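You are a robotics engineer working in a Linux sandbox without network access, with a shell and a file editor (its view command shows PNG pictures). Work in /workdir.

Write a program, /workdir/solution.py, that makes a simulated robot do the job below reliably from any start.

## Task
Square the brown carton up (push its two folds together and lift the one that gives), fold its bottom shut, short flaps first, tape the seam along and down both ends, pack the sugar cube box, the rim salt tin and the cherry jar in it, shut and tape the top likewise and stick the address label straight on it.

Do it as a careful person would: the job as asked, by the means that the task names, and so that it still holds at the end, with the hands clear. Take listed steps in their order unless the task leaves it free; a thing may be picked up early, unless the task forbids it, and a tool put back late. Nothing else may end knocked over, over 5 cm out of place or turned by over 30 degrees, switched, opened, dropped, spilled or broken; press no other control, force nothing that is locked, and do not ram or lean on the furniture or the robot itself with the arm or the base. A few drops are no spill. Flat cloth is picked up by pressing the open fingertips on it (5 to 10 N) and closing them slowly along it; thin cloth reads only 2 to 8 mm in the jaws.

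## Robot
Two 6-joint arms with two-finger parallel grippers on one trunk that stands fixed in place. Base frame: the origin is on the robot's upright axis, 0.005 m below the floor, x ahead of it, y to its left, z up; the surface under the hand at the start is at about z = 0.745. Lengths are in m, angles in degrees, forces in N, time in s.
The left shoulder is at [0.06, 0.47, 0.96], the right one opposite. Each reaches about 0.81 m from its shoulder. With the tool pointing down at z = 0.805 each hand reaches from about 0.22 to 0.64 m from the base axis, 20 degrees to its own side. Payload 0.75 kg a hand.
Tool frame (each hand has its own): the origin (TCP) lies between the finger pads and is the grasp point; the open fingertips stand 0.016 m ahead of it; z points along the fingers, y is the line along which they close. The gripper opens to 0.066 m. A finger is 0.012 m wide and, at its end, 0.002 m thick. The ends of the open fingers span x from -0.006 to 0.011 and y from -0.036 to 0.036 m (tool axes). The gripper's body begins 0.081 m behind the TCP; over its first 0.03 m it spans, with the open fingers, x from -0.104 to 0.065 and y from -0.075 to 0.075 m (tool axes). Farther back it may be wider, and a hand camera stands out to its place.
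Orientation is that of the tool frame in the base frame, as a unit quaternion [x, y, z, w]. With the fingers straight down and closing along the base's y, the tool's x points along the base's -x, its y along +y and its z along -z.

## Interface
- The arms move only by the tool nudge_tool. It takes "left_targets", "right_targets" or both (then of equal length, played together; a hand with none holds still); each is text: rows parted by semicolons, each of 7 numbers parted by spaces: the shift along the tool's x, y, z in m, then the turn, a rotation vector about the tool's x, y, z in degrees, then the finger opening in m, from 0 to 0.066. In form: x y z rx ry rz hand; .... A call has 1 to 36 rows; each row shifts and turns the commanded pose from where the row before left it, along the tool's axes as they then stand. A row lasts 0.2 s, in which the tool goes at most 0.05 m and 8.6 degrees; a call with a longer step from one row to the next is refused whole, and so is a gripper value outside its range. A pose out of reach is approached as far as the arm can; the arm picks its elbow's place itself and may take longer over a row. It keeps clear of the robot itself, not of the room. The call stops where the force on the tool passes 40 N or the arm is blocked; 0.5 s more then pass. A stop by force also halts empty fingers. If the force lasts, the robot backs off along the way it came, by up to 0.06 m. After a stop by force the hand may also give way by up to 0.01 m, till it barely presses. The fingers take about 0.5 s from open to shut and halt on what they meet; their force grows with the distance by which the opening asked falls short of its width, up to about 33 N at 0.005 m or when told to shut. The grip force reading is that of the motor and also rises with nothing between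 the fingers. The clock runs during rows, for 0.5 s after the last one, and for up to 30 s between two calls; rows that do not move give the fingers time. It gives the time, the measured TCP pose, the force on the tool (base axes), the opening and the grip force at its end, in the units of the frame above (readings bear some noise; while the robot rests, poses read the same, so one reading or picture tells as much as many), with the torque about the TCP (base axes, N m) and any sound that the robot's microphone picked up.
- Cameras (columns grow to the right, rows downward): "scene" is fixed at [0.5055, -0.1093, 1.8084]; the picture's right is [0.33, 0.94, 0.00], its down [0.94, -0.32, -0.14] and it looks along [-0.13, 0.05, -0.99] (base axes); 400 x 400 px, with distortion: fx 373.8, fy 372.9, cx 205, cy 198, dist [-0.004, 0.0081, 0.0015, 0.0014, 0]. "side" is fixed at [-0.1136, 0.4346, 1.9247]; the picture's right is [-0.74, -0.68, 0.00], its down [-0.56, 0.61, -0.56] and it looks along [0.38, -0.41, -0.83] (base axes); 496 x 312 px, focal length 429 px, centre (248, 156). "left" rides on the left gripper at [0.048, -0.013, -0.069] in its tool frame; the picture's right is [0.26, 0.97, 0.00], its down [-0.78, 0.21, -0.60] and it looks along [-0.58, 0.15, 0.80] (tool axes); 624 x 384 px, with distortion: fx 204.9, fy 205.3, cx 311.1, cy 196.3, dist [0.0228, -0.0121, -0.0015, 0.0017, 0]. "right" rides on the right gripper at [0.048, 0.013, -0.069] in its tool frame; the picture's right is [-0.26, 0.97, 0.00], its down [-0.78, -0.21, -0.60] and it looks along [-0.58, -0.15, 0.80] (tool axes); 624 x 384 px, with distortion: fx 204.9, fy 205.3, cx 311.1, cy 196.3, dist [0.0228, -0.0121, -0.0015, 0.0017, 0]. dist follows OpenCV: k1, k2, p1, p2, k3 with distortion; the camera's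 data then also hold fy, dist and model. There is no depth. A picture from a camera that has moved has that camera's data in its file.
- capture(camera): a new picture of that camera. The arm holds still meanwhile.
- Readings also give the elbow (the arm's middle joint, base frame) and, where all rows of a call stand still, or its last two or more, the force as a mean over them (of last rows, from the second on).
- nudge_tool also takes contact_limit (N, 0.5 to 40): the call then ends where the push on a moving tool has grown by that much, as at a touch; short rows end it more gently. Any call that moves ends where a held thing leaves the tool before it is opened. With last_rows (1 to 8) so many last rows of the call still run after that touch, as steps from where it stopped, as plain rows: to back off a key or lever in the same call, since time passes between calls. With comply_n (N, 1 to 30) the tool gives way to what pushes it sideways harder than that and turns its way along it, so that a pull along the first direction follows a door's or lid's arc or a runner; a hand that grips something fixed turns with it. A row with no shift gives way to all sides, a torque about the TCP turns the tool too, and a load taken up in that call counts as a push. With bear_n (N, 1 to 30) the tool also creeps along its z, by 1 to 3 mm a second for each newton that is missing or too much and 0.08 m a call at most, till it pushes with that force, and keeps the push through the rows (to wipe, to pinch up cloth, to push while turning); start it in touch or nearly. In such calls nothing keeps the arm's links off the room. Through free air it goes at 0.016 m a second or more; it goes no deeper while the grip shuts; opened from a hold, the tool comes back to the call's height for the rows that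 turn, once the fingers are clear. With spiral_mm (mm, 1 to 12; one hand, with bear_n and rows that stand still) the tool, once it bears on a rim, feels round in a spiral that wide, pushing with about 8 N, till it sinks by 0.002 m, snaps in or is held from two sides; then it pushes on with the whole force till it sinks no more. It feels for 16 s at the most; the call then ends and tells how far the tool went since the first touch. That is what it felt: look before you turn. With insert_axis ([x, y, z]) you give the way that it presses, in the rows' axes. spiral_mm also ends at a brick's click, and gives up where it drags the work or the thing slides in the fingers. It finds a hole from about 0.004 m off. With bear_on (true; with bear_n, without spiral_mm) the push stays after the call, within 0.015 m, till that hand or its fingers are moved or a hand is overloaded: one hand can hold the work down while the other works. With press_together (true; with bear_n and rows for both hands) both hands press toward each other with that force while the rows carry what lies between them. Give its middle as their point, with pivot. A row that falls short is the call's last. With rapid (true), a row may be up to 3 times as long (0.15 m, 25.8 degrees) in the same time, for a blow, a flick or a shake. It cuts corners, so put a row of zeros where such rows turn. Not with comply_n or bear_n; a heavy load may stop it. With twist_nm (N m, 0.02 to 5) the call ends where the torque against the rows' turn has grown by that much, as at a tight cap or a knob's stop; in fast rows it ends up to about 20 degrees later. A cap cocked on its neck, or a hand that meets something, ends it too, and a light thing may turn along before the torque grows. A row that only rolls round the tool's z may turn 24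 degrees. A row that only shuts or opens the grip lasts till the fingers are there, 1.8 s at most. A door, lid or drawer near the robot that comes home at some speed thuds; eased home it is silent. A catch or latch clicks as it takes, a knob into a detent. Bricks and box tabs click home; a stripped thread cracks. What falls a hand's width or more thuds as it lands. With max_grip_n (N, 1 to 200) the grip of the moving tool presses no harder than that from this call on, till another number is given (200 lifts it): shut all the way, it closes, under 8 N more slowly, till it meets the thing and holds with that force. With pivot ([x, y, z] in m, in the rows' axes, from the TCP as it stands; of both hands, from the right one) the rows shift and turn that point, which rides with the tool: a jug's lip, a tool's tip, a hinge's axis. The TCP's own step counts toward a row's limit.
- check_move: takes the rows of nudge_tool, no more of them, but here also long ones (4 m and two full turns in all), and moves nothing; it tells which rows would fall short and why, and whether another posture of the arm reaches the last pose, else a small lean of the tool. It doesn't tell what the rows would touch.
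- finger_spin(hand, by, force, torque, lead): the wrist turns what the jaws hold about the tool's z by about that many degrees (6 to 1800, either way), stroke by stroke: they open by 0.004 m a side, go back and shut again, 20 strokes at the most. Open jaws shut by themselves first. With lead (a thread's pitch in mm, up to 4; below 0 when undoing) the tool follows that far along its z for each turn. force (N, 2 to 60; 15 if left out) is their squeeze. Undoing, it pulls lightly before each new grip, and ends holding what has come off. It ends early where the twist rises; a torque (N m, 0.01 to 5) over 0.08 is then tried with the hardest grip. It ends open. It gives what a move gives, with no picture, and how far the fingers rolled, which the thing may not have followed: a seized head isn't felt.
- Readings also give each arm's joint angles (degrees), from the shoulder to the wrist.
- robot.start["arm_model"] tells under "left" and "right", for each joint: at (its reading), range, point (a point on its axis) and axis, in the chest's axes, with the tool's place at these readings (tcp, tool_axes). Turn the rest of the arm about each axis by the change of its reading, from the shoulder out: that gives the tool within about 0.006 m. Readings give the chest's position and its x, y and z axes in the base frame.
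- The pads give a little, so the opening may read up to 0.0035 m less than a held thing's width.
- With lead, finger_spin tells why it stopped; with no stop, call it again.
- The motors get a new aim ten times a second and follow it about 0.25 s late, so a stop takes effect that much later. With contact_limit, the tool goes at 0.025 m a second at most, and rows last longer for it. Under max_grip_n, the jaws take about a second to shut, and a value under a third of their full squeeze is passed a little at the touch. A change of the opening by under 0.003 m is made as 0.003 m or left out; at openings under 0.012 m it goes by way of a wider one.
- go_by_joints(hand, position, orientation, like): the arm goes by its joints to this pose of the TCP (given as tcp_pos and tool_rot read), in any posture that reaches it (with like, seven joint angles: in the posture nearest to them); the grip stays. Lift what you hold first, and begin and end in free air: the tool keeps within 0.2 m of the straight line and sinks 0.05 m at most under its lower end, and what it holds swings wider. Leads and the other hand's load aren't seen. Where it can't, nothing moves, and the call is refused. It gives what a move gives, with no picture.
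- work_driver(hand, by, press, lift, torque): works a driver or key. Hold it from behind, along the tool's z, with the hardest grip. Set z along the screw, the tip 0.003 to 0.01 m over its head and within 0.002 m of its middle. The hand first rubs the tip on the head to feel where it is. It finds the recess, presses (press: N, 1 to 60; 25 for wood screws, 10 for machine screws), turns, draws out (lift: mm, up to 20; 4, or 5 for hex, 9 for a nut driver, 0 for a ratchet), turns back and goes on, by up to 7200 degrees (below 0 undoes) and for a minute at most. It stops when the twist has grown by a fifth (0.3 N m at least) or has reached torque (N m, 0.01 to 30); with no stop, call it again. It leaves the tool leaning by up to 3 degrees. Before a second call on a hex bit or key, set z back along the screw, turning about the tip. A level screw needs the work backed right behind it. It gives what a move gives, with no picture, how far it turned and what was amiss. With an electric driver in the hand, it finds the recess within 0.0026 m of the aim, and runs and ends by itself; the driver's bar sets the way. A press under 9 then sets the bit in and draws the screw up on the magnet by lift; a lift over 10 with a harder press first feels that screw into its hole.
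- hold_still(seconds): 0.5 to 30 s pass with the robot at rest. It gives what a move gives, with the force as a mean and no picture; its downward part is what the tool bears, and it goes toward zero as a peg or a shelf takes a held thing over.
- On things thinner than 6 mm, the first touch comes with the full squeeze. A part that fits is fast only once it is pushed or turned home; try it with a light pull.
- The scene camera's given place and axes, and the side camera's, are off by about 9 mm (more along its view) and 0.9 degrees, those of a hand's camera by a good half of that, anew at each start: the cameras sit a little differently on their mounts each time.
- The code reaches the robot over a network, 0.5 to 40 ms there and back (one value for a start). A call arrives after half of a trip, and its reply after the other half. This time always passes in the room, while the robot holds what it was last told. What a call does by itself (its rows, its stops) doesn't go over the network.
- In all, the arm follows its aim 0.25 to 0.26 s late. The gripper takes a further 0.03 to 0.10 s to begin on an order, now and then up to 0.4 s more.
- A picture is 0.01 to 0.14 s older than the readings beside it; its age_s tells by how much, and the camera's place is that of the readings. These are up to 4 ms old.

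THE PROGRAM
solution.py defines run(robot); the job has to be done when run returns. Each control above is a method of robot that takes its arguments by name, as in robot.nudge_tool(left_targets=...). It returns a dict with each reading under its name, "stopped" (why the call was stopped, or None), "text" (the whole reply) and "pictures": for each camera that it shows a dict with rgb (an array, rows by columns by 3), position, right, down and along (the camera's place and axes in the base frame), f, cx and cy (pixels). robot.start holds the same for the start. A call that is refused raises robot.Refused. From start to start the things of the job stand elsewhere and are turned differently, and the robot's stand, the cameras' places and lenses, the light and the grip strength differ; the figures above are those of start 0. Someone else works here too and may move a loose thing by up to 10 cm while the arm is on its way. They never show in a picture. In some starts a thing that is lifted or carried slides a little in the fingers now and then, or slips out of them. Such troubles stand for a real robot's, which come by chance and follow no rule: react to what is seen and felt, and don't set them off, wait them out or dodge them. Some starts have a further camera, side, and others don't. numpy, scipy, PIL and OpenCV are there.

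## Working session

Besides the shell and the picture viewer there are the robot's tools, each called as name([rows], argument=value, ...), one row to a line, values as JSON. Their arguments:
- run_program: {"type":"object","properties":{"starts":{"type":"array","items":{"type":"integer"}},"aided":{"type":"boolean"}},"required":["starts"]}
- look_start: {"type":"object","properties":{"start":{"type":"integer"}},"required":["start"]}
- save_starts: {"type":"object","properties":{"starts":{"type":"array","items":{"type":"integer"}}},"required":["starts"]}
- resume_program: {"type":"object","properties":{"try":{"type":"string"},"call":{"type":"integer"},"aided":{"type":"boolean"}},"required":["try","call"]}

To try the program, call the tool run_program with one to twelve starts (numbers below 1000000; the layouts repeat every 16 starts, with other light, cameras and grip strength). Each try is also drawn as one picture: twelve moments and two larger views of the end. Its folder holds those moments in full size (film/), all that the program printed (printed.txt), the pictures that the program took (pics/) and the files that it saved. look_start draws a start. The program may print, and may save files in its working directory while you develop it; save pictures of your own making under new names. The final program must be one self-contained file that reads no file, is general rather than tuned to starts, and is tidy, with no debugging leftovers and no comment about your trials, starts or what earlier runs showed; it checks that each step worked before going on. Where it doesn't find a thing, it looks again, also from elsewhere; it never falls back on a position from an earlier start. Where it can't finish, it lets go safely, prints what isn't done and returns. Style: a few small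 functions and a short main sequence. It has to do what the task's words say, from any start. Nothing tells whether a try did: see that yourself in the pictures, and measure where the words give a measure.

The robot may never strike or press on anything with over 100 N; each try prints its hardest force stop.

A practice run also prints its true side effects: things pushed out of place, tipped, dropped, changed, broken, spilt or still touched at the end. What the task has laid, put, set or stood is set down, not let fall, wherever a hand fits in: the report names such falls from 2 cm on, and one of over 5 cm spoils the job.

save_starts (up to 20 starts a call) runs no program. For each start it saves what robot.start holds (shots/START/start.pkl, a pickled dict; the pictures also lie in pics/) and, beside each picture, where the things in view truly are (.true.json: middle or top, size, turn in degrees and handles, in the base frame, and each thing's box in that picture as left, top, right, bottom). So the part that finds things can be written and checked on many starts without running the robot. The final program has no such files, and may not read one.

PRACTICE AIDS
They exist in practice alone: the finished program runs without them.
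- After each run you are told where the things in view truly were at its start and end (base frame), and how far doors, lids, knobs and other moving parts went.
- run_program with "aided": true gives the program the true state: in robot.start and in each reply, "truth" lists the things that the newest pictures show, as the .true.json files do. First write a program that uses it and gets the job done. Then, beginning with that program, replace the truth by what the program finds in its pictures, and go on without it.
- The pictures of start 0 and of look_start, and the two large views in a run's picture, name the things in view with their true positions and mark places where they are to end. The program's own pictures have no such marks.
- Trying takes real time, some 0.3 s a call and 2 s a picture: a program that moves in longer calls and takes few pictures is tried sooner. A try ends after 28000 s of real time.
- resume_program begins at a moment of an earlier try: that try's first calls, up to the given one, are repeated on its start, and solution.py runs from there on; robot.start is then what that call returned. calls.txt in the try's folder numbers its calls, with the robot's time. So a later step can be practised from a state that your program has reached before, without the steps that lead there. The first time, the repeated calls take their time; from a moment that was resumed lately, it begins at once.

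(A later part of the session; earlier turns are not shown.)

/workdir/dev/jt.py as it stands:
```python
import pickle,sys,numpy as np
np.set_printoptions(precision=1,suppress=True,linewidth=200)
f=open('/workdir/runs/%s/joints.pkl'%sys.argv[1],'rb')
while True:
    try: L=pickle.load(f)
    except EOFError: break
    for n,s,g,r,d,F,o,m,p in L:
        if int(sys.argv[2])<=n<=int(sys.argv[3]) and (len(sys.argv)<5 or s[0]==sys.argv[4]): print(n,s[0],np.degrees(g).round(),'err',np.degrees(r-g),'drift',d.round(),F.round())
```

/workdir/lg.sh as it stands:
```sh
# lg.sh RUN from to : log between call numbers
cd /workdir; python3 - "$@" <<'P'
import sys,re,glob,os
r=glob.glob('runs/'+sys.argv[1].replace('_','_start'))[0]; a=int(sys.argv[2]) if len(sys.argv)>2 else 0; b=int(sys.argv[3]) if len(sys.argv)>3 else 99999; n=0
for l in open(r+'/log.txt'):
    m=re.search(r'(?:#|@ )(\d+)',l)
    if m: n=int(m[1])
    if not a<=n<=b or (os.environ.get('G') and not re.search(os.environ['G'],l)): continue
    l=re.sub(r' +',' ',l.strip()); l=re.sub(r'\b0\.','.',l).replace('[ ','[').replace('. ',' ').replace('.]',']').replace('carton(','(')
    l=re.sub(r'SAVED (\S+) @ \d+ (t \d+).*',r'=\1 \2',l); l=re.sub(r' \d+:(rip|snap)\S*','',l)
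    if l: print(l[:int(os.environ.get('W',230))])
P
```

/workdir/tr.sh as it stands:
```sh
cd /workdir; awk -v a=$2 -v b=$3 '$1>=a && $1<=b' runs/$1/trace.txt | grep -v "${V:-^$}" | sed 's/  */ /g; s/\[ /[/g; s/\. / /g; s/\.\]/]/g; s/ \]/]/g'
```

run_program(starts=[280,281,282,283,284,285,286,287,288,289,290,294], aided=true)

```text
start 280: the program ran to its end; ended at 1317 s after 709 calls; force stops 0; side effects: none; picture: runs/143_start280/film.png
truly, at the start (base frame, m): brown carton middle [0.444, -0.218, 0.75], turned -76.0 degrees; sugar cube box middle [0.275, 0.048, 0.765], turned 111.0 degrees; brown carton inside top [0.396, -0.23, 0.837], turned -76.0 degrees; rim salt tin middle [0.368, 0.016, 0.765], turned 179.0 degrees; cherry jar middle [0.333, 0.168, 0.778], turned -142.0 degrees; address label middle [0.481, 0.074, 0.823], turned -76.0 degrees; label feeder middle [0.506, 0.08, 0.786], turned -76.0 degrees; brown carton left bottom flap middle [0.344, -0.207, 0.757], turned to 0.0 degrees (shut 90.0, open 0.0); brown carton front bottom flap middle [0.348, -0.242, 0.75], turned to 0.0 degrees (shut 90.0, open 0.0); brown carton left wall middle [0.436, -0.184, 0.757], turned to 2.0 degrees (shut 90.0, open 0.0); brown carton back bottom flap middle [0.389, -0.407, 0.76], turned to 0.0 degrees (shut 90.0, open 0.0); brown carton left top flap middle [0.528, -0.161, 0.757], turned to 0.0 degrees (shut 90.0, open 0.0); brown carton back wall middle [0.485, -0.383, 0.76], turned to 178.0 degrees (shut 90.0, open 0.0); brown carton front top flap middle [0.54, -0.195, 0.75], turned to 0.0 degrees (shut 90.0, open 0.0); brown carton right bottom flap middle [0.401, -0.44, 0.753], turned to -0.0 degrees (shut 90.0, open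 0.0)
truly, at the end (base frame, m): brown carton middle [0.484, -0.126, 0.805], turned -53.0 degrees; address label middle [0.44, -0.142, 0.863], turned -143.0 degrees; brown carton right top flap middle [0.461, -0.238, 0.857], turned to 89.9 degrees (shut 90.0, open 0.0); brown carton back top flap middle [0.377, -0.199, 0.861], turned to 90.1 degrees (shut 90.0, open 0.0); brown carton right wall middle [0.486, -0.273, 0.806], turned to 91.8 degrees (shut 90.0, open 0.0); brown carton back wall middle [0.342, -0.225, 0.806], turned to 88.2 degrees (shut 90.0, open 0.0); brown carton front top flap middle [0.45, -0.151, 0.861], turned to 90.2 degrees (shut 90.0, open 0.0)
truly, parts that move: brown carton left bottom flap turns from 90 (shut) to 0 (open) degrees: 0 at the start, 0 to 109.4 on the way, 89.7 at the end; brown carton front bottom flap turns from 90 (shut) to 0 (open) degrees: 0 at the start, 0 to 90.3 on the way, 90 at the end; brown carton left wall turns from 90 (shut) to 0 (open) degrees: 2 at the start, 2 to 135 on the way, 91.7 at the end; brown carton back bottom flap turns from 90 (shut) to 0 (open) degrees: 0 at the start, -0.2 to 90.3 on the way, 90 at the end; brown carton left top flap turns from 90 (shut) to 0 (open) degrees: 0 at the start, 0 to 108.5 on the way, 89.9 at the end; brown carton back wall turns from 90 (shut) to 0 (open) degrees: 178 at the start, 45 to 178 on the way, 88.2 at the end; brown carton front top flap turns from 90 (shut) to 0 (open) degrees: 0 at the start, 0 to 90.3 on the way, 90.2 at the end; brown carton right bottom flap turns from 90 (shut) to 0 (open) degrees: -0 at the start, -0 to 108.2 on the way, 89.7 at the end

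start 281: the program ran to its end; ended at 1515 s after 766 calls; force stops 0; side effects: none; picture: runs/143_start281/film.png
truly, at the start (base frame, m): brown carton middle [0.25, -0.17, 0.745], turned -92.0 degrees; sugar cube box middle [0.351, 0.035, 0.76], turned -36.0 degrees; brown carton inside top [0.201, -0.169, 0.832], turned -92.0 degrees; rim salt tin middle [0.323, 0.247, 0.76], turned 69.0 degrees; cherry jar middle [0.349, 0.159, 0.773], turned 45.0 degrees; address label middle [0.489, 0.055, 0.819], turned -91.0 degrees; brown carton left top flap middle [0.346, -0.138, 0.752], turned to 0.0 degrees (shut 90.0, open 0.0); brown carton front top flap middle [0.349, -0.173, 0.745], turned to 0.0 degrees (shut 90.0, open 0.0); brown carton left wall middle [0.251, -0.135, 0.752], turned to 2.0 degrees (shut 90.0, open 0.0); brown carton back top flap middle [0.344, -0.343, 0.755], turned to 0.0 degrees (shut 90.0, open 0.0); label feeder middle [0.515, 0.055, 0.781], turned -91.0 degrees; brown carton back wall middle [0.245, -0.34, 0.755], turned to 178.0 degrees (shut 90.0, open 0.0); brown carton left bottom flap middle [0.156, -0.133, 0.752], turned to 0.0 degrees (shut 90.0, open 0.0); leaflet middle [0.689, -0.253, 0.876], turned -96.0 degrees; brown carton back bottom flap middle [0.147, -0.337, 0.755], turned to 0.0 degrees (shut 90.0, open 0.0)
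truly, at the end (base frame, m): brown carton middle [0.463, -0.125, 0.801], turned -52.0 degrees; address label middle [0.42, -0.14, 0.858], turned -141.0 degrees; brown carton right top flap middle [0.443, -0.238, 0.853], turned to 90.0 degrees (shut 90.0, open 0.0); brown carton back top flap middle [0.357, -0.201, 0.856], turned to 90.1 degrees (shut 90.0, open 0.0); red tape gun middle [0.318, -0.631, 0.772], turned -11.0 degrees; brown carton back wall middle [0.323, -0.228, 0.801], turned to 88.1 degrees (shut 90.0, open 0.0); brown carton right wall middle [0.468, -0.273, 0.801], turned to 91.9 degrees (shut 90.0, open 0.0)
truly, parts that move: brown carton left top flap turns from 90 (shut) to 0 (open) degrees: 0 at the start, 0 to 103.6 on the way, 90 at the end; brown carton front top flap turns from 90 (shut) to 0 (open) degrees: 0 at the start, -0.4 to 90.3 on the way, 90.3 at the end; brown carton left wall turns from 90 (shut) to 0 (open) degrees: 2 at the start, 2 to 135 on the way, 91.9 at the end; brown carton back top flap turns from 90 (shut) to 0 (open) degrees: 0 at the start, 0 to 90.3 on the way, 90.1 at the end; brown carton back wall turns from 90 (shut) to 0 (open) degrees: 178 at the start, 45 to 178 on the way, 88.1 at the end; brown carton left bottom flap turns from 90 (shut) to 0 (open) degrees: 0 at the start, 0 to 106.8 on the way, 89.7 at the end; brown carton back bottom flap turns from 90 (shut) to 0 (open) degrees: 0 at the start, 0 to 90.3 on the way, 90 at the end; brown carton front bottom flap turns from 90 (shut) to 0 (open) degrees: 0 at the start, 0 to 90.3 on the way, 90 at the end

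start 282: the program ran to its end; ended at 1592 s after 824 calls; force stops 0; side effects: none; picture: runs/143_start282/film.png
truly, at the start (base frame, m): brown carton middle [0.295, -0.142, 0.734], turned -73.0 degrees; sugar cube box middle [0.253, 0.182, 0.749], turned -98.0 degrees; brown carton inside top [0.248, -0.157, 0.82], turned -73.0 degrees; rim salt tin middle [0.28, 0.069, 0.749], turned -123.0 degrees; cherry jar middle [0.341, 0.259, 0.762], turned -133.0 degrees; address label middle [0.433, 0.078, 0.807], turned -85.0 degrees; label feeder middle [0.459, 0.081, 0.769], turned -85.0 degrees; brown carton left wall middle [0.285, -0.108, 0.74], turned to 2.0 degrees (shut 90.0, open 0.0); brown carton left bottom flap middle [0.194, -0.137, 0.74], turned to 0.0 degrees (shut 90.0, open 0.0); brown carton front bottom flap middle [0.201, -0.171, 0.734], turned to 0.0 degrees (shut 90.0, open 0.0); brown carton left top flap middle [0.375, -0.08, 0.74], turned to 0.0 degrees (shut 90.0, open 0.0); brown carton front top flap middle [0.389, -0.112, 0.734], turned to 0.0 degrees (shut 90.0, open 0.0); brown carton back wall middle [0.346, -0.304, 0.743], turned to 178.0 degrees (shut 90.0, open 0.0); brown carton back bottom flap middle [0.251, -0.333, 0.743], turned to 0.0 degrees (shut 90.0, open 0.0); brown carton back top flap middle [0.44, -0.274, 0.743], turned to 0.0 degrees (shut 90.0, open 0.0); brown carton right wall middle [0.356, -0.338, 0.737], turned to 2.0 degrees (shut 90.0, open 0.0)
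truly, at the end (base frame, m): brown carton middle [0.454, -0.125, 0.789], turned -47.0 degrees; address label middle [0.412, -0.149, 0.847], turned -139.0 degrees; brown carton right top flap middle [0.443, -0.238, 0.841], turned to 89.8 degrees (shut 90.0, open 0.0); brown carton back top flap middle [0.354, -0.209, 0.845], turned to 90.1 degrees (shut 90.0, open 0.0); red tape gun middle [0.446, -0.582, 0.761], turned -3.0 degrees; brown carton right wall middle [0.471, -0.271, 0.789], turned to 92.0 degrees (shut 90.0, open 0.0); brown carton front top flap middle [0.422, -0.154, 0.845], turned to 90.1 degrees (shut 90.0, open 0.0)
truly, parts that move: brown carton left wall turns from 90 (shut) to 0 (open) degrees: 2 at the start, 2 to 135 on the way, 92 at the end; brown carton left bottom flap turns from 90 (shut) to 0 (open) degrees: 0 at the start, 0 to 106.6 on the way, 89.7 at the end; brown carton front bottom flap turns from 90 (shut) to 0 (open) degrees: 0 at the start, -0.1 to 90.3 on the way, 90 at the end; brown carton left top flap turns from 90 (shut) to 0 (open) degrees: 0 at the start, 0 to 108.3 on the way, 89.8 at the end; brown carton front top flap turns from 90 (shut) to 0 (open) degrees: 0 at the start, 0 to 90.3 on the way, 90.1 at the end; brown carton back wall turns from 90 (shut) to 0 (open) degrees: 178 at the start, 45 to 178 on the way, 88 at the end; brown carton back bottom flap turns from 90 (shut) to 0 (open) degrees: 0 at the start, 0 to 90.3 on the way, 90 at the end; brown carton back top flap turns from 90 (shut) to 0 (open) degrees: 0 at the start, -0.1 to 90.3 on the way, 90.1 at the end

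start 283: the program ran to its end; ended at 1456 s after 791 calls; force stops 0; side effects: none; picture: runs/143_start283/film.png
truly, at the start (base frame, m): brown carton middle [0.422, -0.202, 0.739], turned -116.0 degrees; sugar cube box middle [0.411, 0.032, 0.755], turned 36.0 degrees; brown carton inside top [0.377, -0.18, 0.826], turned -116.0 degrees; rim salt tin middle [0.476, 0.147, 0.755], turned 161.0 degrees; cherry jar middle [0.373, 0.178, 0.768], turned -94.0 degrees; address label middle [0.576, 0.119, 0.813], turned -118.0 degrees; brown carton left bottom flap middle [0.352, -0.129, 0.746], turned to 0.0 degrees (shut 90.0, open 0.0); brown carton left wall middle [0.437, -0.17, 0.746], turned to 2.0 degrees (shut 90.0, open 0.0); brown carton front bottom flap middle [0.333, -0.159, 0.739], turned to 0.0 degrees (shut 90.0, open 0.0); brown carton left top flap middle [0.523, -0.211, 0.746], turned to 0.0 degrees (shut 90.0, open 0.0); brown carton front top flap middle [0.511, -0.244, 0.739], turned to 0.0 degrees (shut 90.0, open 0.0); brown carton back bottom flap middle [0.26, -0.313, 0.749], turned to 0.0 degrees (shut 90.0, open 0.0); brown carton back wall middle [0.349, -0.355, 0.749], turned to 178.0 degrees (shut 90.0, open 0.0); brown carton back top flap middle [0.438, -0.398, 0.749], turned to 0.0 degrees (shut 90.0, open 0.0); leaflet middle [0.663, -0.452, 0.87], turned -105.0 degrees; label feeder middle [0.599, 0.107, 0.775], turned -118.0 degrees
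truly, at the end (base frame, m): brown carton middle [0.457, -0.123, 0.795], turned -53.0 degrees; address label middle [0.409, -0.139, 0.853], turned -144.0 degrees; brown carton right top flap middle [0.434, -0.235, 0.847], turned to 89.9 degrees (shut 90.0, open 0.0); brown carton back top flap middle [0.349, -0.196, 0.851], turned to 90.1 degrees (shut 90.0, open 0.0); red tape gun middle [0.32, -0.629, 0.767], turned 1.0 degrees; brown carton right wall middle [0.458, -0.27, 0.795], turned to 91.8 degrees (shut 90.0, open 0.0); brown carton back wall middle [0.315, -0.222, 0.795], turned to 88.2 degrees (shut 90.0, open 0.0)
truly, parts that move: brown carton left bottom flap turns from 90 (shut) to 0 (open) degrees: 0 at the start, 0 to 104.9 on the way, 89.8 at the end; brown carton left wall turns from 90 (shut) to 0 (open) degrees: 2 at the start, 2 to 135 on the way, 91.8 at the end; brown carton front bottom flap turns from 90 (shut) to 0 (open) degrees: 0 at the start, 0 to 90.3 on the way, 90 at the end; brown carton left top flap turns from 90 (shut) to 0 (open) degrees: 0 at the start, 0 to 105.9 on the way, 89.9 at the end; brown carton front top flap turns from 90 (shut) to 0 (open) degrees: 0 at the start, -1 to 90.3 on the way, 90.2 at the end; brown carton back bottom flap turns from 90 (shut) to 0 (open) degrees: 0 at the start, -0.1 to 90.3 on the way, 90 at the end; brown carton back wall turns from 90 (shut) to 0 (open) degrees: 178 at the start, 45 to 178 on the way, 88.2 at the end; brown carton back top flap turns from 90 (shut) to 0 (open) degrees: 0 at the start, -0.2 to 90.3 on the way, 90.1 at the end

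start 284: the program ran to its end; ended at 1468 s after 798 calls; force stops 0; side effects: none; picture: runs/143_start284/film.png
truly, at the start (base frame, m): brown carton middle [0.382, -0.264, 0.744], turned -102.0 degrees; sugar cube box middle [0.381, 0.129, 0.759], turned -148.0 degrees; brown carton inside top [0.334, -0.254, 0.831], turned -102.0 degrees; rim salt tin middle [0.513, 0.12, 0.759], turned 7.0 degrees; cherry jar middle [0.453, 0.032, 0.772], turned 77.0 degrees; address label middle [0.54, -0.016, 0.818], turned -102.0 degrees; brown carton left wall middle [0.389, -0.23, 0.751], turned to 2.0 degrees (shut 90.0, open 0.0); brown carton left bottom flap middle [0.296, -0.211, 0.751], turned to 0.0 degrees (shut 90.0, open 0.0); brown carton front bottom flap middle [0.285, -0.244, 0.744], turned to 0.0 degrees (shut 90.0, open 0.0); brown carton left top flap middle [0.482, -0.249, 0.751], turned to 0.0 degrees (shut 90.0, open 0.0); brown carton front top flap middle [0.479, -0.284, 0.744], turned to 0.0 degrees (shut 90.0, open 0.0); brown carton back wall middle [0.348, -0.431, 0.754], turned to 178.0 degrees (shut 90.0, open 0.0); brown carton back bottom flap middle [0.251, -0.411, 0.754], turned to 0.0 degrees (shut 90.0, open 0.0); brown carton right bottom flap middle [0.248, -0.446, 0.747], turned to -0.0 degrees (shut 90.0, open 0.0); brown carton right wall middle [0.341, -0.465, 0.747], turned to 2.0 degrees (shut 90.0, open 0.0); brown carton back top flap middle [0.445, -0.45, 0.754], turned to 0.0 degrees (shut 90.0, open 0.0)
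truly, at the end (base frame, m): brown carton middle [0.442, -0.139, 0.8], turned -39.0 degrees; address label middle [0.402, -0.165, 0.857], turned -129.0 degrees; brown carton back top flap middle [0.355, -0.237, 0.855], turned to 90.1 degrees (shut 90.0, open 0.0); brown carton right top flap middle [0.446, -0.253, 0.852], turned to 89.8 degrees (shut 90.0, open 0.0); brown carton back wall middle [0.328, -0.27, 0.8], turned to 88.5 degrees (shut 90.0, open 0.0); brown carton right wall middle [0.479, -0.282, 0.8], turned to 91.5 degrees (shut 90.0, open 0.0); brown carton front top flap middle [0.414, -0.172, 0.855], turned to 90.1 degrees (shut 90.0, open 0.0); brown carton left top flap middle [0.323, -0.155, 0.852], turned to 89.8 degrees (shut 90.0, open 0.0)
truly, parts that move: brown carton left wall turns from 90 (shut) to 0 (open) degrees: 2 at the start, 2 to 135 on the way, 91.5 at the end; brown carton left bottom flap turns from 90 (shut) to 0 (open) degrees: 0 at the start, 0 to 104.9 on the way, 89.8 at the end; brown carton front bottom flap turns from 90 (shut) to 0 (open) degrees: 0 at the start, 0 to 90.3 on the way, 90 at the end; brown carton left top flap turns from 90 (shut) to 0 (open) degrees: 0 at the start, 0 to 104.5 on the way, 89.8 at the end; brown carton front top flap turns from 90 (shut) to 0 (open) degrees: 0 at the start, 0 to 90.3 on the way, 90.1 at the end; brown carton back wall turns from 90 (shut) to 0 (open) degrees: 178 at the start, 45 to 178 on the way, 88.5 at the end; brown carton back bottom flap turns from 90 (shut) to 0 (open) degrees: 0 at the start, -0.1 to 90.3 on the way, 90 at the end; brown carton right bottom flap turns from 90 (shut) to 0 (open) degrees: -0 at the start, -0 to 107.5 on the way, 89.7 at the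 end

start 285: the program ran to its end; ended at 1886 s after 1034 calls; force stops 16, the hardest at 40 N; side effects: none; picture: runs/143_start285/film.png
truly, at the start (base frame, m): brown carton middle [0.393, -0.155, 0.739], turned -94.0 degrees; sugar cube box middle [0.305, 0.096, 0.755], turned -94.0 degrees; brown carton inside top [0.344, -0.152, 0.826], turned -94.0 degrees; rim salt tin middle [0.392, 0.019, 0.755], turned 4.0 degrees; cherry jar middle [0.341, 0.19, 0.768], turned -159.0 degrees; address label middle [0.516, 0.112, 0.813], turned -94.0 degrees; label feeder middle [0.542, 0.111, 0.775], turned -94.0 degrees; brown carton left wall middle [0.395, -0.12, 0.746], turned to 2.0 degrees (shut 90.0, open 0.0); brown carton back wall middle [0.382, -0.325, 0.749], turned to 178.0 degrees (shut 90.0, open 0.0); brown carton front bottom flap middle [0.295, -0.148, 0.739], turned to 0.0 degrees (shut 90.0, open 0.0); brown carton left bottom flap middle [0.301, -0.114, 0.746], turned to 0.0 degrees (shut 90.0, open 0.0); brown carton back bottom flap middle [0.283, -0.318, 0.749], turned to 0.0 degrees (shut 90.0, open 0.0); brown carton left top flap middle [0.49, -0.126, 0.746], turned to 0.0 degrees (shut 90.0, open 0.0); brown carton front top flap middle [0.492, -0.162, 0.739], turned to 0.0 degrees (shut 90.0, open 0.0); brown carton right wall middle [0.379, -0.36, 0.742], turned to 2.0 degrees (shut 90.0, open 0.0); brown carton back top flap middle [0.48, -0.331, 0.749], turned to 0.0 degrees (shut 90.0, open 0.0)
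truly, at the end (base frame, m): brown carton middle [0.466, -0.123, 0.795], turned -54.0 degrees; address label middle [0.423, -0.137, 0.853], turned -142.0 degrees; brown carton right top flap middle [0.442, -0.235, 0.847], turned to 89.8 degrees (shut 90.0, open 0.0); brown carton back top flap middle [0.357, -0.196, 0.851], turned to 89.6 degrees (shut 90.0, open 0.0); red tape gun middle [0.38, -0.591, 0.767], turned 5.0 degrees; brown carton right wall middle [0.466, -0.271, 0.795], turned to 91.7 degrees (shut 90.0, open 0.0); brown carton back wall middle [0.322, -0.221, 0.795], turned to 88.3 degrees (shut 90.0, open 0.0)
truly, parts that move: brown carton left wall turns from 90 (shut) to 0 (open) degrees: 2 at the start, 2 to 135 on the way, 91.7 at the end; brown carton back wall turns from 90 (shut) to 0 (open) degrees: 178 at the start, 45 to 178 on the way, 88.3 at the end; brown carton front bottom flap turns from 90 (shut) to 0 (open) degrees: 0 at the start, -0.2 to 90.3 on the way, 90 at the end; brown carton left bottom flap turns from 90 (shut) to 0 (open) degrees: 0 at the start, 0 to 106.2 on the way, 89.7 at the end; brown carton back bottom flap turns from 90 (shut) to 0 (open) degrees: 0 at the start, -0.5 to 90.3 on the way, 90 at the end; brown carton left top flap turns from 90 (shut) to 0 (open) degrees: 0 at the start, 0 to 109.4 on the way, 89.8 at the end; brown carton front top flap turns from 90 (shut) to 0 (open) degrees: 0 at the start, -0.8 to 90.3 on the way, 90 at the end; brown carton right wall turns from 90 (shut) to 0 (open) degrees: 2 at the start, 2 to 135 on the way, 91.7 at the end

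start 286: the program ran to its end; ended at 1482 s after 814 calls; force stops 0; side effects: none; picture: runs/143_start286/film.png
truly, at the start (base frame, m): brown carton middle [0.339, -0.093, 0.749], turned -91.0 degrees; sugar cube box middle [0.24, 0.155, 0.764], turned -91.0 degrees; brown carton inside top [0.289, -0.092, 0.835], turned -91.0 degrees; rim salt tin middle [0.388, 0.073, 0.764], turned -108.0 degrees; cherry jar middle [0.471, 0.057, 0.777], turned 162.0 degrees; address label middle [0.451, 0.179, 0.822], turned -91.0 degrees; brown carton left wall middle [0.34, -0.058, 0.756], turned to 2.0 degrees (shut 90.0, open 0.0); brown carton left bottom flap middle [0.245, -0.055, 0.756], turned to 0.0 degrees (shut 90.0, open 0.0); brown carton front bottom flap middle [0.24, -0.09, 0.749], turned to 0.0 degrees (shut 90.0, open 0.0); brown carton left top flap middle [0.435, -0.06, 0.756], turned to 0.0 degrees (shut 90.0, open 0.0); brown carton front top flap middle [0.438, -0.095, 0.749], turned to 0.0 degrees (shut 90.0, open 0.0); brown carton back wall middle [0.334, -0.263, 0.758], turned to 178.0 degrees (shut 90.0, open 0.0); brown carton back bottom flap middle [0.236, -0.26, 0.758], turned to 0.0 degrees (shut 90.0, open 0.0); label feeder middle [0.477, 0.179, 0.784], turned -91.0 degrees; brown carton back top flap middle [0.433, -0.265, 0.758], turned to 0.0 degrees (shut 90.0, open 0.0); leaflet middle [0.715, -0.188, 0.88], turned -91.0 degrees
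truly, at the end (base frame, m): brown carton middle [0.491, -0.117, 0.804], turned -46.0 degrees; address label middle [0.45, -0.137, 0.862], turned -137.0 degrees; red tape gun middle [0.349, -0.533, 0.776], turned 7.0 degrees; brown carton back top flap middle [0.393, -0.204, 0.86], turned to 90.1 degrees (shut 90.0, open 0.0); brown carton right top flap middle [0.482, -0.231, 0.856], turned to 89.9 degrees (shut 90.0, open 0.0); brown carton back wall middle [0.362, -0.234, 0.804], turned to 88.3 degrees (shut 90.0, open 0.0)
truly, parts that move: brown carton left wall turns from 90 (shut) to 0 (open) degrees: 2 at the start, 2 to 135 on the way, 91.7 at the end; brown carton left bottom flap turns from 90 (shut) to 0 (open) degrees: 0 at the start, 0 to 107.7 on the way, 89.7 at the end; brown carton front bottom flap turns from 90 (shut) to 0 (open) degrees: 0 at the start, -0.1 to 90.3 on the way, 90 at the end; brown carton left top flap turns from 90 (shut) to 0 (open) degrees: 0 at the start, 0 to 107.7 on the way, 89.9 at the end; brown carton front top flap turns from 90 (shut) to 0 (open) degrees: 0 at the start, -0.3 to 90.3 on the way, 90.2 at the end; brown carton back wall turns from 90 (shut) to 0 (open) degrees: 178 at the start, 45 to 178 on the way, 88.3 at the end; brown carton back bottom flap turns from 90 (shut) to 0 (open) degrees: 0 at the start, -0.2 to 90.3 on the way, 90 at the end; brown carton back top flap turns from 90 (shut) to 0 (open) degrees: 0 at the start, 0 to 90.3 on the way, 90.1 at the end

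start 287: the program ran to its end; ended at 1371 s after 737 calls; force stops 0; side effects: none; picture: runs/143_start287/film.png
truly, at the start (base frame, m): brown carton middle [0.398, -0.13, 0.748], turned -97.0 degrees; sugar cube box middle [0.557, 0.156, 0.764], turned 112.0 degrees; brown carton inside top [0.349, -0.124, 0.835], turned -97.0 degrees; rim salt tin middle [0.571, 0.014, 0.764], turned -62.0 degrees; cherry jar middle [0.415, 0.119, 0.777], turned 146.0 degrees; address label middle [0.661, 0.15, 0.822], turned -109.0 degrees; brown carton left bottom flap middle [0.308, -0.084, 0.755], turned to 0.0 degrees (shut 90.0, open 0.0); brown carton front bottom flap middle [0.3, -0.118, 0.748], turned to 0.0 degrees (shut 90.0, open 0.0); brown carton left wall middle [0.402, -0.095, 0.755], turned to 2.0 degrees (shut 90.0, open 0.0); brown carton back bottom flap middle [0.279, -0.287, 0.758], turned to 0.0 degrees (shut 90.0, open 0.0); brown carton back wall middle [0.378, -0.299, 0.758], turned to 178.0 degrees (shut 90.0, open 0.0); brown carton left top flap middle [0.497, -0.107, 0.755], turned to 0.0 degrees (shut 90.0, open 0.0); brown carton front top flap middle [0.496, -0.142, 0.748], turned to 0.0 degrees (shut 90.0, open 0.0); brown carton back top flap middle [0.476, -0.311, 0.758], turned to 0.0 degrees (shut 90.0, open 0.0)
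truly, at the end (base frame, m): brown carton middle [0.482, -0.126, 0.804], turned -53.0 degrees; address label middle [0.435, -0.145, 0.862], turned -145.0 degrees; brown carton back top flap middle [0.375, -0.2, 0.86], turned to 90.1 degrees (shut 90.0, open 0.0); brown carton right top flap middle [0.46, -0.238, 0.856], turned to 89.9 degrees (shut 90.0, open 0.0); brown carton back wall middle [0.34, -0.226, 0.804], turned to 88.2 degrees (shut 90.0, open 0.0)
truly, parts that move: brown carton left bottom flap turns from 90 (shut) to 0 (open) degrees: 0 at the start, 0 to 109.1 on the way, 89.8 at the end; brown carton front bottom flap turns from 90 (shut) to 0 (open) degrees: 0 at the start, -0.1 to 90.3 on the way, 90.1 at the end; brown carton left wall turns from 90 (shut) to 0 (open) degrees: 2 at the start, 2 to 135 on the way, 91.8 at the end; brown carton back bottom flap turns from 90 (shut) to 0 (open) degrees: 0 at the start, -0.1 to 90.3 on the way, 90.1 at the end; brown carton back wall turns from 90 (shut) to 0 (open) degrees: 178 at the start, 45 to 178 on the way, 88.2 at the end; brown carton left top flap turns from 90 (shut) to 0 (open) degrees: 0 at the start, 0 to 102.5 on the way, 89.9 at the end; brown carton front top flap turns from 90 (shut) to 0 (open) degrees: 0 at the start, -0.4 to 90.3 on the way, 90.2 at the end; brown carton back top flap turns from 90 (shut) to 0 (open) degrees: 0 at the start, 0 to 90.3 on the way, 90.1 at the end

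start 288: the program ran to its end; ended at 1572 s after 835 calls; force stops 0; side effects: none; picture: runs/143_start288/film.png
truly, at the start (base frame, m): brown carton middle [0.407, -0.194, 0.75], turned -92.0 degrees; sugar cube box middle [0.505, -0.037, 0.765], turned -11.0 degrees; brown carton inside top [0.357, -0.192, 0.836], turned -92.0 degrees; rim salt tin middle [0.382, 0.242, 0.765], turned -99.0 degrees; cherry jar middle [0.388, -0.016, 0.778], turned -57.0 degrees; address label middle [0.491, 0.12, 0.823], turned -92.0 degrees; brown carton back wall middle [0.4, -0.364, 0.759], turned to 178.0 degrees (shut 90.0, open 0.0); brown carton back bottom flap middle [0.301, -0.36, 0.759], turned to 0.0 degrees (shut 90.0, open 0.0); brown carton back top flap middle [0.498, -0.368, 0.759], turned to 0.0 degrees (shut 90.0, open 0.0); brown carton left wall middle [0.408, -0.159, 0.757], turned to 2.0 degrees (shut 90.0, open 0.0); brown carton front bottom flap middle [0.308, -0.19, 0.75], turned to 0.0 degrees (shut 90.0, open 0.0); brown carton front top flap middle [0.506, -0.199, 0.75], turned to 0.0 degrees (shut 90.0, open 0.0); brown carton left bottom flap middle [0.314, -0.155, 0.757], turned to 0.0 degrees (shut 90.0, open 0.0); brown carton right bottom flap middle [0.303, -0.395, 0.753], turned to -0.0 degrees (shut 90.0, open 0.0); brown carton left top flap middle [0.503, -0.163, 0.757], turned to 0.0 degrees (shut 90.0, open 0.0); label feeder middle [0.517, 0.12, 0.785], turned -92.0 degrees
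truly, at the end (base frame, m): brown carton middle [0.48, -0.161, 0.805], turned -55.0 degrees; address label middle [0.432, -0.174, 0.863], turned -144.0 degrees; brown carton right top flap middle [0.453, -0.272, 0.857], turned to 90.0 degrees (shut 90.0, open 0.0); brown carton back top flap middle [0.369, -0.23, 0.861], turned to 90.1 degrees (shut 90.0, open 0.0); red tape gun middle [0.378, -0.589, 0.777], turned 7.0 degrees; brown carton right wall middle [0.476, -0.308, 0.805], turned to 91.9 degrees (shut 90.0, open 0.0); brown carton back wall middle [0.334, -0.255, 0.805], turned to 88.1 degrees (shut 90.0, open 0.0); brown carton front top flap middle [0.445, -0.185, 0.861], turned to 90.3 degrees (shut 90.0, open 0.0)
truly, parts that move: brown carton back wall turns from 90 (shut) to 0 (open) degrees: 178 at the start, 45 to 178 on the way, 88.1 at the end; brown carton back bottom flap turns from 90 (shut) to 0 (open) degrees: 0 at the start, -0.4 to 90.3 on the way, 90 at the end; brown carton back top flap turns from 90 (shut) to 0 (open) degrees: 0 at the start, 0 to 90.3 on the way, 90.1 at the end; brown carton left wall turns from 90 (shut) to 0 (open) degrees: 2 at the start, 2 to 135 on the way, 91.9 at the end; brown carton front bottom flap turns from 90 (shut) to 0 (open) degrees: 0 at the start, -0.1 to 90.3 on the way, 90 at the end; brown carton front top flap turns from 90 (shut) to 0 (open) degrees: 0 at the start, -0.4 to 90.3 on the way, 90.3 at the end; brown carton left bottom flap turns from 90 (shut) to 0 (open) degrees: 0 at the start, 0 to 110 on the way, 89.7 at the end; brown carton right bottom flap turns from 90 (shut) to 0 (open) degrees: -0 at the start, -0 to 109.7 on the way, 89.7 at the end

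start 289: the program ran to its end; ended at 1611 s after 820 calls; force stops 0; side effects: none; picture: runs/143_start289/film.png
truly, at the start (base frame, m): brown carton middle [0.339, -0.181, 0.733], turned -87.0 degrees; sugar cube box middle [0.223, 0.058, 0.748], turned -87.0 degrees; brown carton inside top [0.29, -0.184, 0.82], turned -87.0 degrees; rim salt tin middle [0.376, 0.214, 0.748], turned -84.0 degrees; cherry jar middle [0.233, 0.195, 0.761], turned 18.0 degrees; address label middle [0.431, 0.098, 0.806], turned -87.0 degrees; brown carton back top flap middle [0.446, -0.346, 0.743], turned to 0.0 degrees (shut 90.0, open 0.0); brown carton front top flap middle [0.438, -0.177, 0.733], turned to 0.0 degrees (shut 90.0, open 0.0); brown carton back wall middle [0.347, -0.351, 0.743], turned to 178.0 degrees (shut 90.0, open 0.0); label feeder middle [0.457, 0.1, 0.769], turned -87.0 degrees; brown carton left top flap middle [0.432, -0.142, 0.74], turned to 0.0 degrees (shut 90.0, open 0.0); brown carton left wall middle [0.338, -0.146, 0.74], turned to 2.0 degrees (shut 90.0, open 0.0); brown carton back bottom flap middle [0.249, -0.356, 0.743], turned to 0.0 degrees (shut 90.0, open 0.0); brown carton front bottom flap middle [0.24, -0.186, 0.733], turned to 0.0 degrees (shut 90.0, open 0.0); brown carton left bottom flap middle [0.243, -0.151, 0.74], turned to 0.0 degrees (shut 90.0, open 0.0); leaflet middle [0.722, -0.248, 0.864], turned -87.0 degrees
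truly, at the end (base frame, m): brown carton middle [0.442, -0.127, 0.789], turned -50.0 degrees; address label middle [0.399, -0.144, 0.846], turned -140.0 degrees; brown carton right top flap middle [0.425, -0.24, 0.84], turned to 89.8 degrees (shut 90.0, open 0.0); brown carton back top flap middle [0.338, -0.206, 0.844], turned to 90.1 degrees (shut 90.0, open 0.0); red tape gun middle [0.377, -0.613, 0.76], turned 12.0 degrees; brown carton right wall middle [0.452, -0.274, 0.788], turned to 91.9 degrees (shut 90.0, open 0.0); brown carton back wall middle [0.305, -0.234, 0.788], turned to 88.1 degrees (shut 90.0, open 0.0)
truly, parts that move: brown carton back top flap turns from 90 (shut) to 0 (open) degrees: 0 at the start, 0 to 90.3 on the way, 90.1 at the end; brown carton front top flap turns from 90 (shut) to 0 (open) degrees: 0 at the start, -0.2 to 90.3 on the way, 90.1 at the end; brown carton back wall turns from 90 (shut) to 0 (open) degrees: 178 at the start, 45 to 178 on the way, 88.1 at the end; brown carton left top flap turns from 90 (shut) to 0 (open) degrees: 0 at the start, 0 to 103.6 on the way, 89.8 at the end; brown carton left wall turns from 90 (shut) to 0 (open) degrees: 2 at the start, 2 to 135 on the way, 91.9 at the end; brown carton back bottom flap turns from 90 (shut) to 0 (open) degrees: 0 at the start, -0.4 to 90.3 on the way, 90 at the end; brown carton front bottom flap turns from 90 (shut) to 0 (open) degrees: 0 at the start, -0.1 to 90.3 on the way, 90 at the end; brown carton left bottom flap turns from 90 (shut) to 0 (open) degrees: 0 at the start, 0 to 106.8 on the way, 89.7 at the end

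start 290: the program ran to its end; ended at 1352 s after 725 calls; force stops 0; side effects: none; picture: runs/143_start290/film.png
truly, at the start (base frame, m): brown carton middle [0.353, -0.16, 0.737], turned -89.0 degrees; sugar cube box middle [0.475, 0.249, 0.753], turned -107.0 degrees; brown carton inside top [0.304, -0.162, 0.824], turned -89.0 degrees; rim salt tin middle [0.427, 0.068, 0.753], turned 107.0 degrees; cherry jar middle [0.583, 0.188, 0.766], turned 15.0 degrees; address label middle [0.606, 0.046, 0.811], turned -130.0 degrees; brown carton left wall middle [0.352, -0.125, 0.744], turned to 2.0 degrees (shut 90.0, open 0.0); brown carton left bottom flap middle [0.257, -0.128, 0.744], turned to 0.0 degrees (shut 90.0, open 0.0); brown carton front bottom flap middle [0.254, -0.163, 0.737], turned to 0.0 degrees (shut 90.0, open 0.0); brown carton left top flap middle [0.447, -0.123, 0.744], turned to 0.0 degrees (shut 90.0, open 0.0); brown carton front top flap middle [0.452, -0.158, 0.737], turned to 0.0 degrees (shut 90.0, open 0.0); brown carton back wall middle [0.357, -0.33, 0.747], turned to 178.0 degrees (shut 90.0, open 0.0); brown carton back bottom flap middle [0.258, -0.333, 0.747], turned to 0.0 degrees (shut 90.0, open 0.0); brown carton back top flap middle [0.456, -0.328, 0.747], turned to 0.0 degrees (shut 90.0, open 0.0); brown carton right wall middle [0.358, -0.366, 0.74], turned to 2.0 degrees (shut 90.0, open 0.0); brown carton right bottom flap middle [0.263, -0.368, 0.74], turned to -0.0 degrees (shut 90.0, open 0.0)
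truly, at the end (base frame, m): brown carton middle [0.459, -0.127, 0.793], turned -53.0 degrees; address label middle [0.41, -0.141, 0.851], turned -142.0 degrees; brown carton right top flap middle [0.435, -0.239, 0.845], turned to 89.9 degrees (shut 90.0, open 0.0); brown carton back top flap middle [0.351, -0.201, 0.849], turned to 90.1 degrees (shut 90.0, open 0.0); brown carton right wall middle [0.46, -0.275, 0.793], turned to 91.8 degrees (shut 90.0, open 0.0); brown carton back wall middle [0.316, -0.227, 0.793], turned to 88.2 degrees (shut 90.0, open 0.0)
truly, parts that move: brown carton left wall turns from 90 (shut) to 0 (open) degrees: 2 at the start, 2 to 135 on the way, 91.8 at the end; brown carton left bottom flap turns from 90 (shut) to 0 (open) degrees: 0 at the start, 0 to 106.5 on the way, 89.7 at the end; brown carton front bottom flap turns from 90 (shut) to 0 (open) degrees: 0 at the start, 0 to 90.3 on the way, 90 at the end; brown carton left top flap turns from 90 (shut) to 0 (open) degrees: 0 at the start, 0 to 106 on the way, 89.9 at the end; brown carton front top flap turns from 90 (shut) to 0 (open) degrees: 0 at the start, -0.5 to 90.3 on the way, 90.2 at the end; brown carton back wall turns from 90 (shut) to 0 (open) degrees: 178 at the start, 45 to 178 on the way, 88.2 at the end; brown carton back bottom flap turns from 90 (shut) to 0 (open) degrees: 0 at the start, 0 to 90.3 on the way, 90.1 at the end; brown carton back top flap turns from 90 (shut) to 0 (open) degrees: 0 at the start, 0 to 90.3 on the way, 90.1 at the end

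start 294: the program ran to its end; ended at 1719 s after 933 calls; force stops 0; side effects: none; picture: runs/143_start294/film.png
truly, at the start (base frame, m): brown carton middle [0.332, -0.089, 0.736], turned -99.0 degrees; sugar cube box middle [0.272, 0.153, 0.751], turned -134.0 degrees; brown carton inside top [0.283, -0.082, 0.822], turned -99.0 degrees; rim salt tin middle [0.368, 0.335, 0.751], turned 2.0 degrees; cherry jar middle [0.362, 0.087, 0.764], turned 25.0 degrees; address label middle [0.496, 0.126, 0.809], turned -114.0 degrees; brown carton left wall middle [0.338, -0.055, 0.743], turned to 2.0 degrees (shut 90.0, open 0.0); brown carton left top flap middle [0.431, -0.069, 0.743], turned to 0.0 degrees (shut 90.0, open 0.0); brown carton front top flap middle [0.43, -0.105, 0.736], turned to 0.0 degrees (shut 90.0, open 0.0); brown carton left bottom flap middle [0.244, -0.04, 0.743], turned to 0.0 degrees (shut 90.0, open 0.0); brown carton front bottom flap middle [0.235, -0.074, 0.736], turned to 0.0 degrees (shut 90.0, open 0.0); label feeder middle [0.519, 0.116, 0.771], turned -114.0 degrees; brown carton back wall middle [0.306, -0.257, 0.745], turned to 178.0 degrees (shut 90.0, open 0.0); brown carton back top flap middle [0.404, -0.272, 0.745], turned to 0.0 degrees (shut 90.0, open 0.0); brown carton back bottom flap middle [0.208, -0.242, 0.745], turned to 0.0 degrees (shut 90.0, open 0.0); leaflet middle [0.622, -0.214, 0.867], turned -96.0 degrees
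truly, at the end (base frame, m): brown carton middle [0.422, -0.112, 0.791], turned -59.0 degrees; address label middle [0.374, -0.124, 0.849], turned -150.0 degrees; red tape gun middle [0.31, -0.585, 0.763], turned 20.0 degrees; brown carton right top flap middle [0.388, -0.221, 0.843], turned to 90.0 degrees (shut 90.0, open 0.0); brown carton back top flap middle [0.307, -0.173, 0.847], turned to 90.1 degrees (shut 90.0, open 0.0); brown carton right wall middle [0.408, -0.259, 0.791], turned to 92.1 degrees (shut 90.0, open 0.0)
truly, parts that move: brown carton left wall turns from 90 (shut) to 0 (open) degrees: 2 at the start, 2 to 135 on the way, 92.1 at the end; brown carton left top flap turns from 90 (shut) to 0 (open) degrees: 0 at the start, 0 to 105.8 on the way, 90 at the end; brown carton front top flap turns from 90 (shut) to 0 (open) degrees: 0 at the start, -0.1 to 90.3 on the way, 90.2 at the end; brown carton left bottom flap turns from 90 (shut) to 0 (open) degrees: 0 at the start, 0 to 101.4 on the way, 89.7 at the end; brown carton front bottom flap turns from 90 (shut) to 0 (open) degrees: 0 at the start, 0 to 90.3 on the way, 90 at the end; brown carton back wall turns from 90 (shut) to 0 (open) degrees: 178 at the start, 45 to 178 on the way, 87.9 at the end; brown carton back top flap turns from 90 (shut) to 0 (open) degrees: 0 at the start, -0.6 to 90.3 on the way, 90.1 at the end; brown carton back bottom flap turns from 90 (shut) to 0 (open) degrees: 0 at the start, -0.2 to 90.3 on the way, 90 at the end
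```

```bash
cd /workdir; for r in runs/143_start*; do echo -n "${r: -3}: "; grep -a "FAILED\|Stopped" $r/log.txt | cut -c1-90 | tr '\n' ';'; grep -ao "shows [0-9.]*" $r/log.txt | cut -c7- | tr '\n' ' '; ls $r | grep -c return_gun; done; W=170 sh lg.sh 143_285 | grep -a -n "stopped\|FAILED\|^=" | cut -c1-110 | sed 's/nudge_tool stopped in//; s/: the force.*//' | tr '\n' ';'
```

```text
280: 0.99 0.14 1.00 0.25 0.93 1
281: 0.94 0.13 0.98 0.26 0.93 1
282: 0.96 0.15 1.00 0.25 0.96 1
283: 0.98 0.12 1.00 0.29 0.99 1
284: 0.99 0.07 0.99 0.28 0.95 1
285: FAILED a move was cut short ['tape', 'perform', 'run_tape', 'move', 'move', 'play', 'play';FAILED a move was cut short ['tape', 'perform', 'run_tape', 'move', 'move', 'play', 'play';1.00 0.10 1.00 0.25 0.98 1
286: 0.97 0.16 1.00 0.27 0.96 1
287: FAILED the sugar cube box has been moved ['pack_one', 'pack', 'perform', 'h', 'move_good',;0.99 0.08 0.99 0.29 0.94 1
288: 0.99 0.13 0.99 0.28 0.95 1
289: FAILED the hand does not hold the rim salt tin ['pack_one', 'pack', 'move_away', 'perform';1.00 0.17 1.00 0.25 0.98 1
290: 0.97 0.09 0.99 0.24 0.88 1
294: FAILED the right arm does not reach ['turn_upright', 'perform', 'roll_over', 'carry', 'mov;1.00 0.08 1.00 0.30 0.93 1
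15:=square_up137 t 211;20:=stand_on_end168 t 264;27:=crease202 t 338;36:=shut262 t 442;53:=tape337 t 609;65:=turn_upright395 t 723;74:=pack_one442 t 812;83:=pack_one489 t 927;93:=pack_one545 t 1056;102:=crease591 t 1140;111:=shut655 t 1248;119:#690  row 20 (right hand);121:#697  row 3 (right hand);122:#701  row 3 (right hand);123:#706  row 2 (right hand);124:#710  row 3 (right hand);125:FAILED a move was cut short ['tape', 'perform', 'run_tape', 'move', 'move', 'play', 'play', 'require'];127:=fail714 t 1353;128:#715  row 4 (right hand);137:#777  row 19 (right hand);139:#785  row 3 (right hand);140:#789  row 3 (right hand);141:#793  row 3 (right hand);142:#797  row 3 (right hand);143:FAILED a move was cut short ['tape', 'perform', 'run_tape', 'move', 'move', 'play', 'play', 'require'];145:=fail801 t 1507;146:#802  row 4 (right hand);155:#863  row 19 (right hand);157:#871  row 3 (right hand);158:#875  row 3 (right hand);159:#879  row 3 (right hand);165:=tape931 t 1734;171:=label1000 t 1844;176:=return_gun1019 t 1871;
```

```bash
cd /workdir; W=150 sh lg.sh 143_285 655 931 | grep -v stopped | cut -c1-150; sh tr.sh 143_start285 680 714 | cut -c1-150 | tail -6;  python3 dev/jt.py 143_start285 688 714 r; sh tr.sh 143_start285 860 915 | cut -c1-150
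```

```text
#655 LOC (.393 -.174 -54) moved (-.000 .012 1) skew 1 hits [114] err [-2 1 -2] yaw .6 roll -180 tilt -.0 th 92 fl ? 89 90 90 | 89 89 90 89
=shut655 t 1248
?room_to_tape 0s [(.393 -.174 -54) 118 0] room 4; ?take_gun 0s [gun(.406 -.592 5)] room 14; spot gun .93 (.416 -.596 5) [-7 -1] -0
#667 gun believed [10 - 16] -17.2 true [11 1 16] in -.6 out -17.4 w 21.7
plan run_tape 0s room 7 [(.393 -.174 -54) 118 0]
#674 gun believed [9 - 16] -17.1 true [9 -5 12] in -.5 out -17.4 w 21.7
#676 run_ta r[2  -2] err [-2 1 -2] yaw .6 roll -180 tilt -.1 th 92 fl ? 89 ? ? | 89 89 90 89
#681 run_ta r[3  12] err [-2 1 -2] yaw .6 roll -180 tilt -.1 th 92 fl ? 89 ? ? | 90 90 90 90
#685 run_ta l[ 1 3] err [-1 2 -2] yaw .4 roll 180 tilt -.1 th 92 fl ? 89 ? ? | 90 90 90 90
#696 run_ta r[-4 -2 8] err [-1 2 -2] yaw .4 roll 180 tilt -.1 th 92 fl ? 89 ? ? | 90 90 90 90
FAILED a move was cut short ['tape', 'perform', 'run_tape', 'move', 'move', 'play', 'play', 'require']
#714 err [-1 2 -2] yaw .4 roll 180 tilt -.1 th 92 fl ? 89 ? ? | 90 90 90 90
=fail714 t 1353
#742 LOC (.394 -.175 -55) moved (.002 .000 -0) skew 1 hits [133] err [-3 1 -2] yaw .6 roll 180 tilt -.1 th 92 fl ? 89 ? ? | 89 89 90 90
?room_to_tape 0s [(.394 -.175 -55) 118 0] room 4; ?take_gun 0s [gun(.416 -.596 5)] room 15; spot gun .95 (.422 -.602 4) [-6 -3] -0
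#754 gun believed [10 - 16] -17.2 true [11 1 17] in -.9 out -17.5 w 21.7
plan run_tape 0s room 7 [(.394 -.175 -55) 118 0]
#761 gun believed [9 - 16] -17.1 true [8 -6 11] in -.3 out -17.8 w 21.7
#763 run_ta r[ -1 -1] err [-3 1 -2] yaw .6 roll 180 tilt -.1 th 92 fl ? 89 ? ? | 89 89 90 90
#768 run_ta r[2 -1 13] err [-3 2 -2] yaw .6 roll -180 tilt -.1 th 92 fl ? 89 ? ? | 89 89 90 90
#772 run_ta l[- 1 3] err [-3 2 -2] yaw .6 roll -180 tilt -.1 th 92 fl ? 89 ? ? | 89 89 90 90
#784 run_ta r[-6 -4 4] err [-2 2 -2] yaw .7 roll 180 tilt -.1 th 92 fl ? 89 ? ? | 89 89 90 90
FAILED a move was cut short ['tape', 'perform', 'run_tape', 'move', 'move', 'play', 'play', 'require']
#801 err [-2 2 -2] yaw .7 roll 180 tilt -.1 th 92 fl ? 89 ? ? | 89 89 90 90
=fail801 t 1507
#828 LOC (.395 -.176 -55) moved (.001 .000 0) skew 1 hits [136] err [-3 1 -2] yaw .6 roll 180 tilt -.1 th 92 fl ? 89 ? ? | 89 89 90 89
?room_to_tape 0s [(.395 -.176 -55) 118 0] room 4; ?take_gun 0s [gun(.422 -.602 4)] room 15; spot gun .95 (.429 -.606 3) [-5 -2] 0
#840 gun believed [7 - 17] -17.5 true [8 2 16] in -.8 out -17.9 w 21.7
plan run_tape 0s room 10 [(.395 -.176 -55) 118 0]
#847 gun believed [7 - 17] -17.3 true [6 -6 11] in -.5 out -17.8 w 21.7
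#849 run_ta r[-1 -1 -1] err [-3 1 -2] yaw .6 roll 180 tilt -.1 th 92 fl ? 89 ? ? | 89 89 90 89
#854 run_ta r[ -1 12] err [-4 1 -2] yaw .5 roll -180 tilt -.1 th 92 fl ? 89 ? ? | 89 89 90 89
#858 run_ta l[- -1 3] err [-4 1 -2] yaw .5 roll -180 tilt -.1 th 92 fl ? 89 ? ? | 89 89 90 89
#870 run_ta r[-6 -3 6] err [-4 1 -2] yaw .5 roll -180 tilt -.1 th 92 fl ? 89 ? ? | 89 89 90 89
#909 run_ta r[ - 2] err [-3 1 -2] yaw .6 roll 180 tilt -.1 th 92 fl ? 89 ? ? | 89 89 90 89
#911 run_ta r[1 1 -] err [-3 1 -2] yaw .6 roll 180 tilt -.1 th 92 fl ? 89 ? ? | 89 89 90 89
#915 run_ta l[-1  -2] err [-3 1 -2] yaw .6 roll 180 tilt -.1 th 92 fl ? 89 ? ? | 89 89 90 89
#931 LOC (.394 -.176 -54) moved (-.000 -.001 0) skew 1 hits [219] err [-3 3 -2] yaw .2 roll 180 tilt -.1 th 92 fl ? 89 ? ? | 89 89 90 89
shows 1.00
=tape931 t 1734
shows .25
?room_to_label 0s [(.394 -.176 -54)] room 15; plan stick_label 0s room 15 [feeder(.519 .109 -4) (.394 -.176 -54) 90]
spot feeder .87 (.518 .107 -4) [2 -5] -0
683 bear l[339 -121 870] e[-0.5 -1.2 1.9] f[0 -1 4] w65.5 r[434 -219 1062] e[1.6 -1.6 11.8] f[-2 -5 0] w21.7
684 run_tape l[430 -97 869] e[0.6 0.2 2.8] f[3 -3 5] w0.0 r[434 -219 1062] e[1.5 -1.8 11.6] f[-4 -4 0] w21.7
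686 bear l[431 -97 868] e[1.6 0.7 1.8] f[4 -3 17] w0.0 r[434 -219 1062] e[1.5 -1.8 11.6] f[-3 -4 -1] w21.7
687 bear l[430 -97 868] e[0.7 0.4 2.3] f[-4 2 25] w0.0 r[434 -219 1062] e[1.5 -1.8 11.6] f[-3 -4 0] w21.7
695 run_tape r[224 72 923] e[-4.1 2.6 8.2] f[-3 -1 1] w22.4
713 run_tape r[227 65 921] e[-0.1 0.1 0.9] f[1 -22 -6] w22.4
695 r [ 91.  68.  36. -72. 104.  33.] err [ 0.4 -0.9 -0.1  0.1 -0.2  0.8] drift [-1.  1. -1. -0. -1.  1.] [-3. -1.  1.]
713 r [ 91.  62.  43. -67. 101.  39.] err [ 0.   0.  -0.2  0.   0.1 -0.2] drift [0. 0. 0. 0. 0. 0.] [  1. -22.  -6.]
860 bear l[431 -100 868] e[-0.7 -0.5 2.4] f[-12 11 28] w0.0 r[434 -221 1060] e[-0.8 -1.1 12] f[4 2 2] w21.7
869 run_tape r[226 69 920] e[-5.8 3.7 5.8] f[-3 -9 0] w22.4
908 run_tape r[251 38 976] e[-0.1 -0.6 2.5] f[-2 -23 -7] w22.0
910 run_tape r[431 -212 1109] e[1.8 -0.1 -0.3] f[14 13 5] w22.0
912 bear l[431 -101 868] e[-0.7 -1.4 2] f[-10 10 15] w0.0
913 bear l[432 -101 869] e[0.5 -1.7 3.2] f[-9 9 4] w0.0
914 run_tape l[431 -73 910] e[-0.5 1.1 -2.2] f[13 -15 -7] w0.0
```

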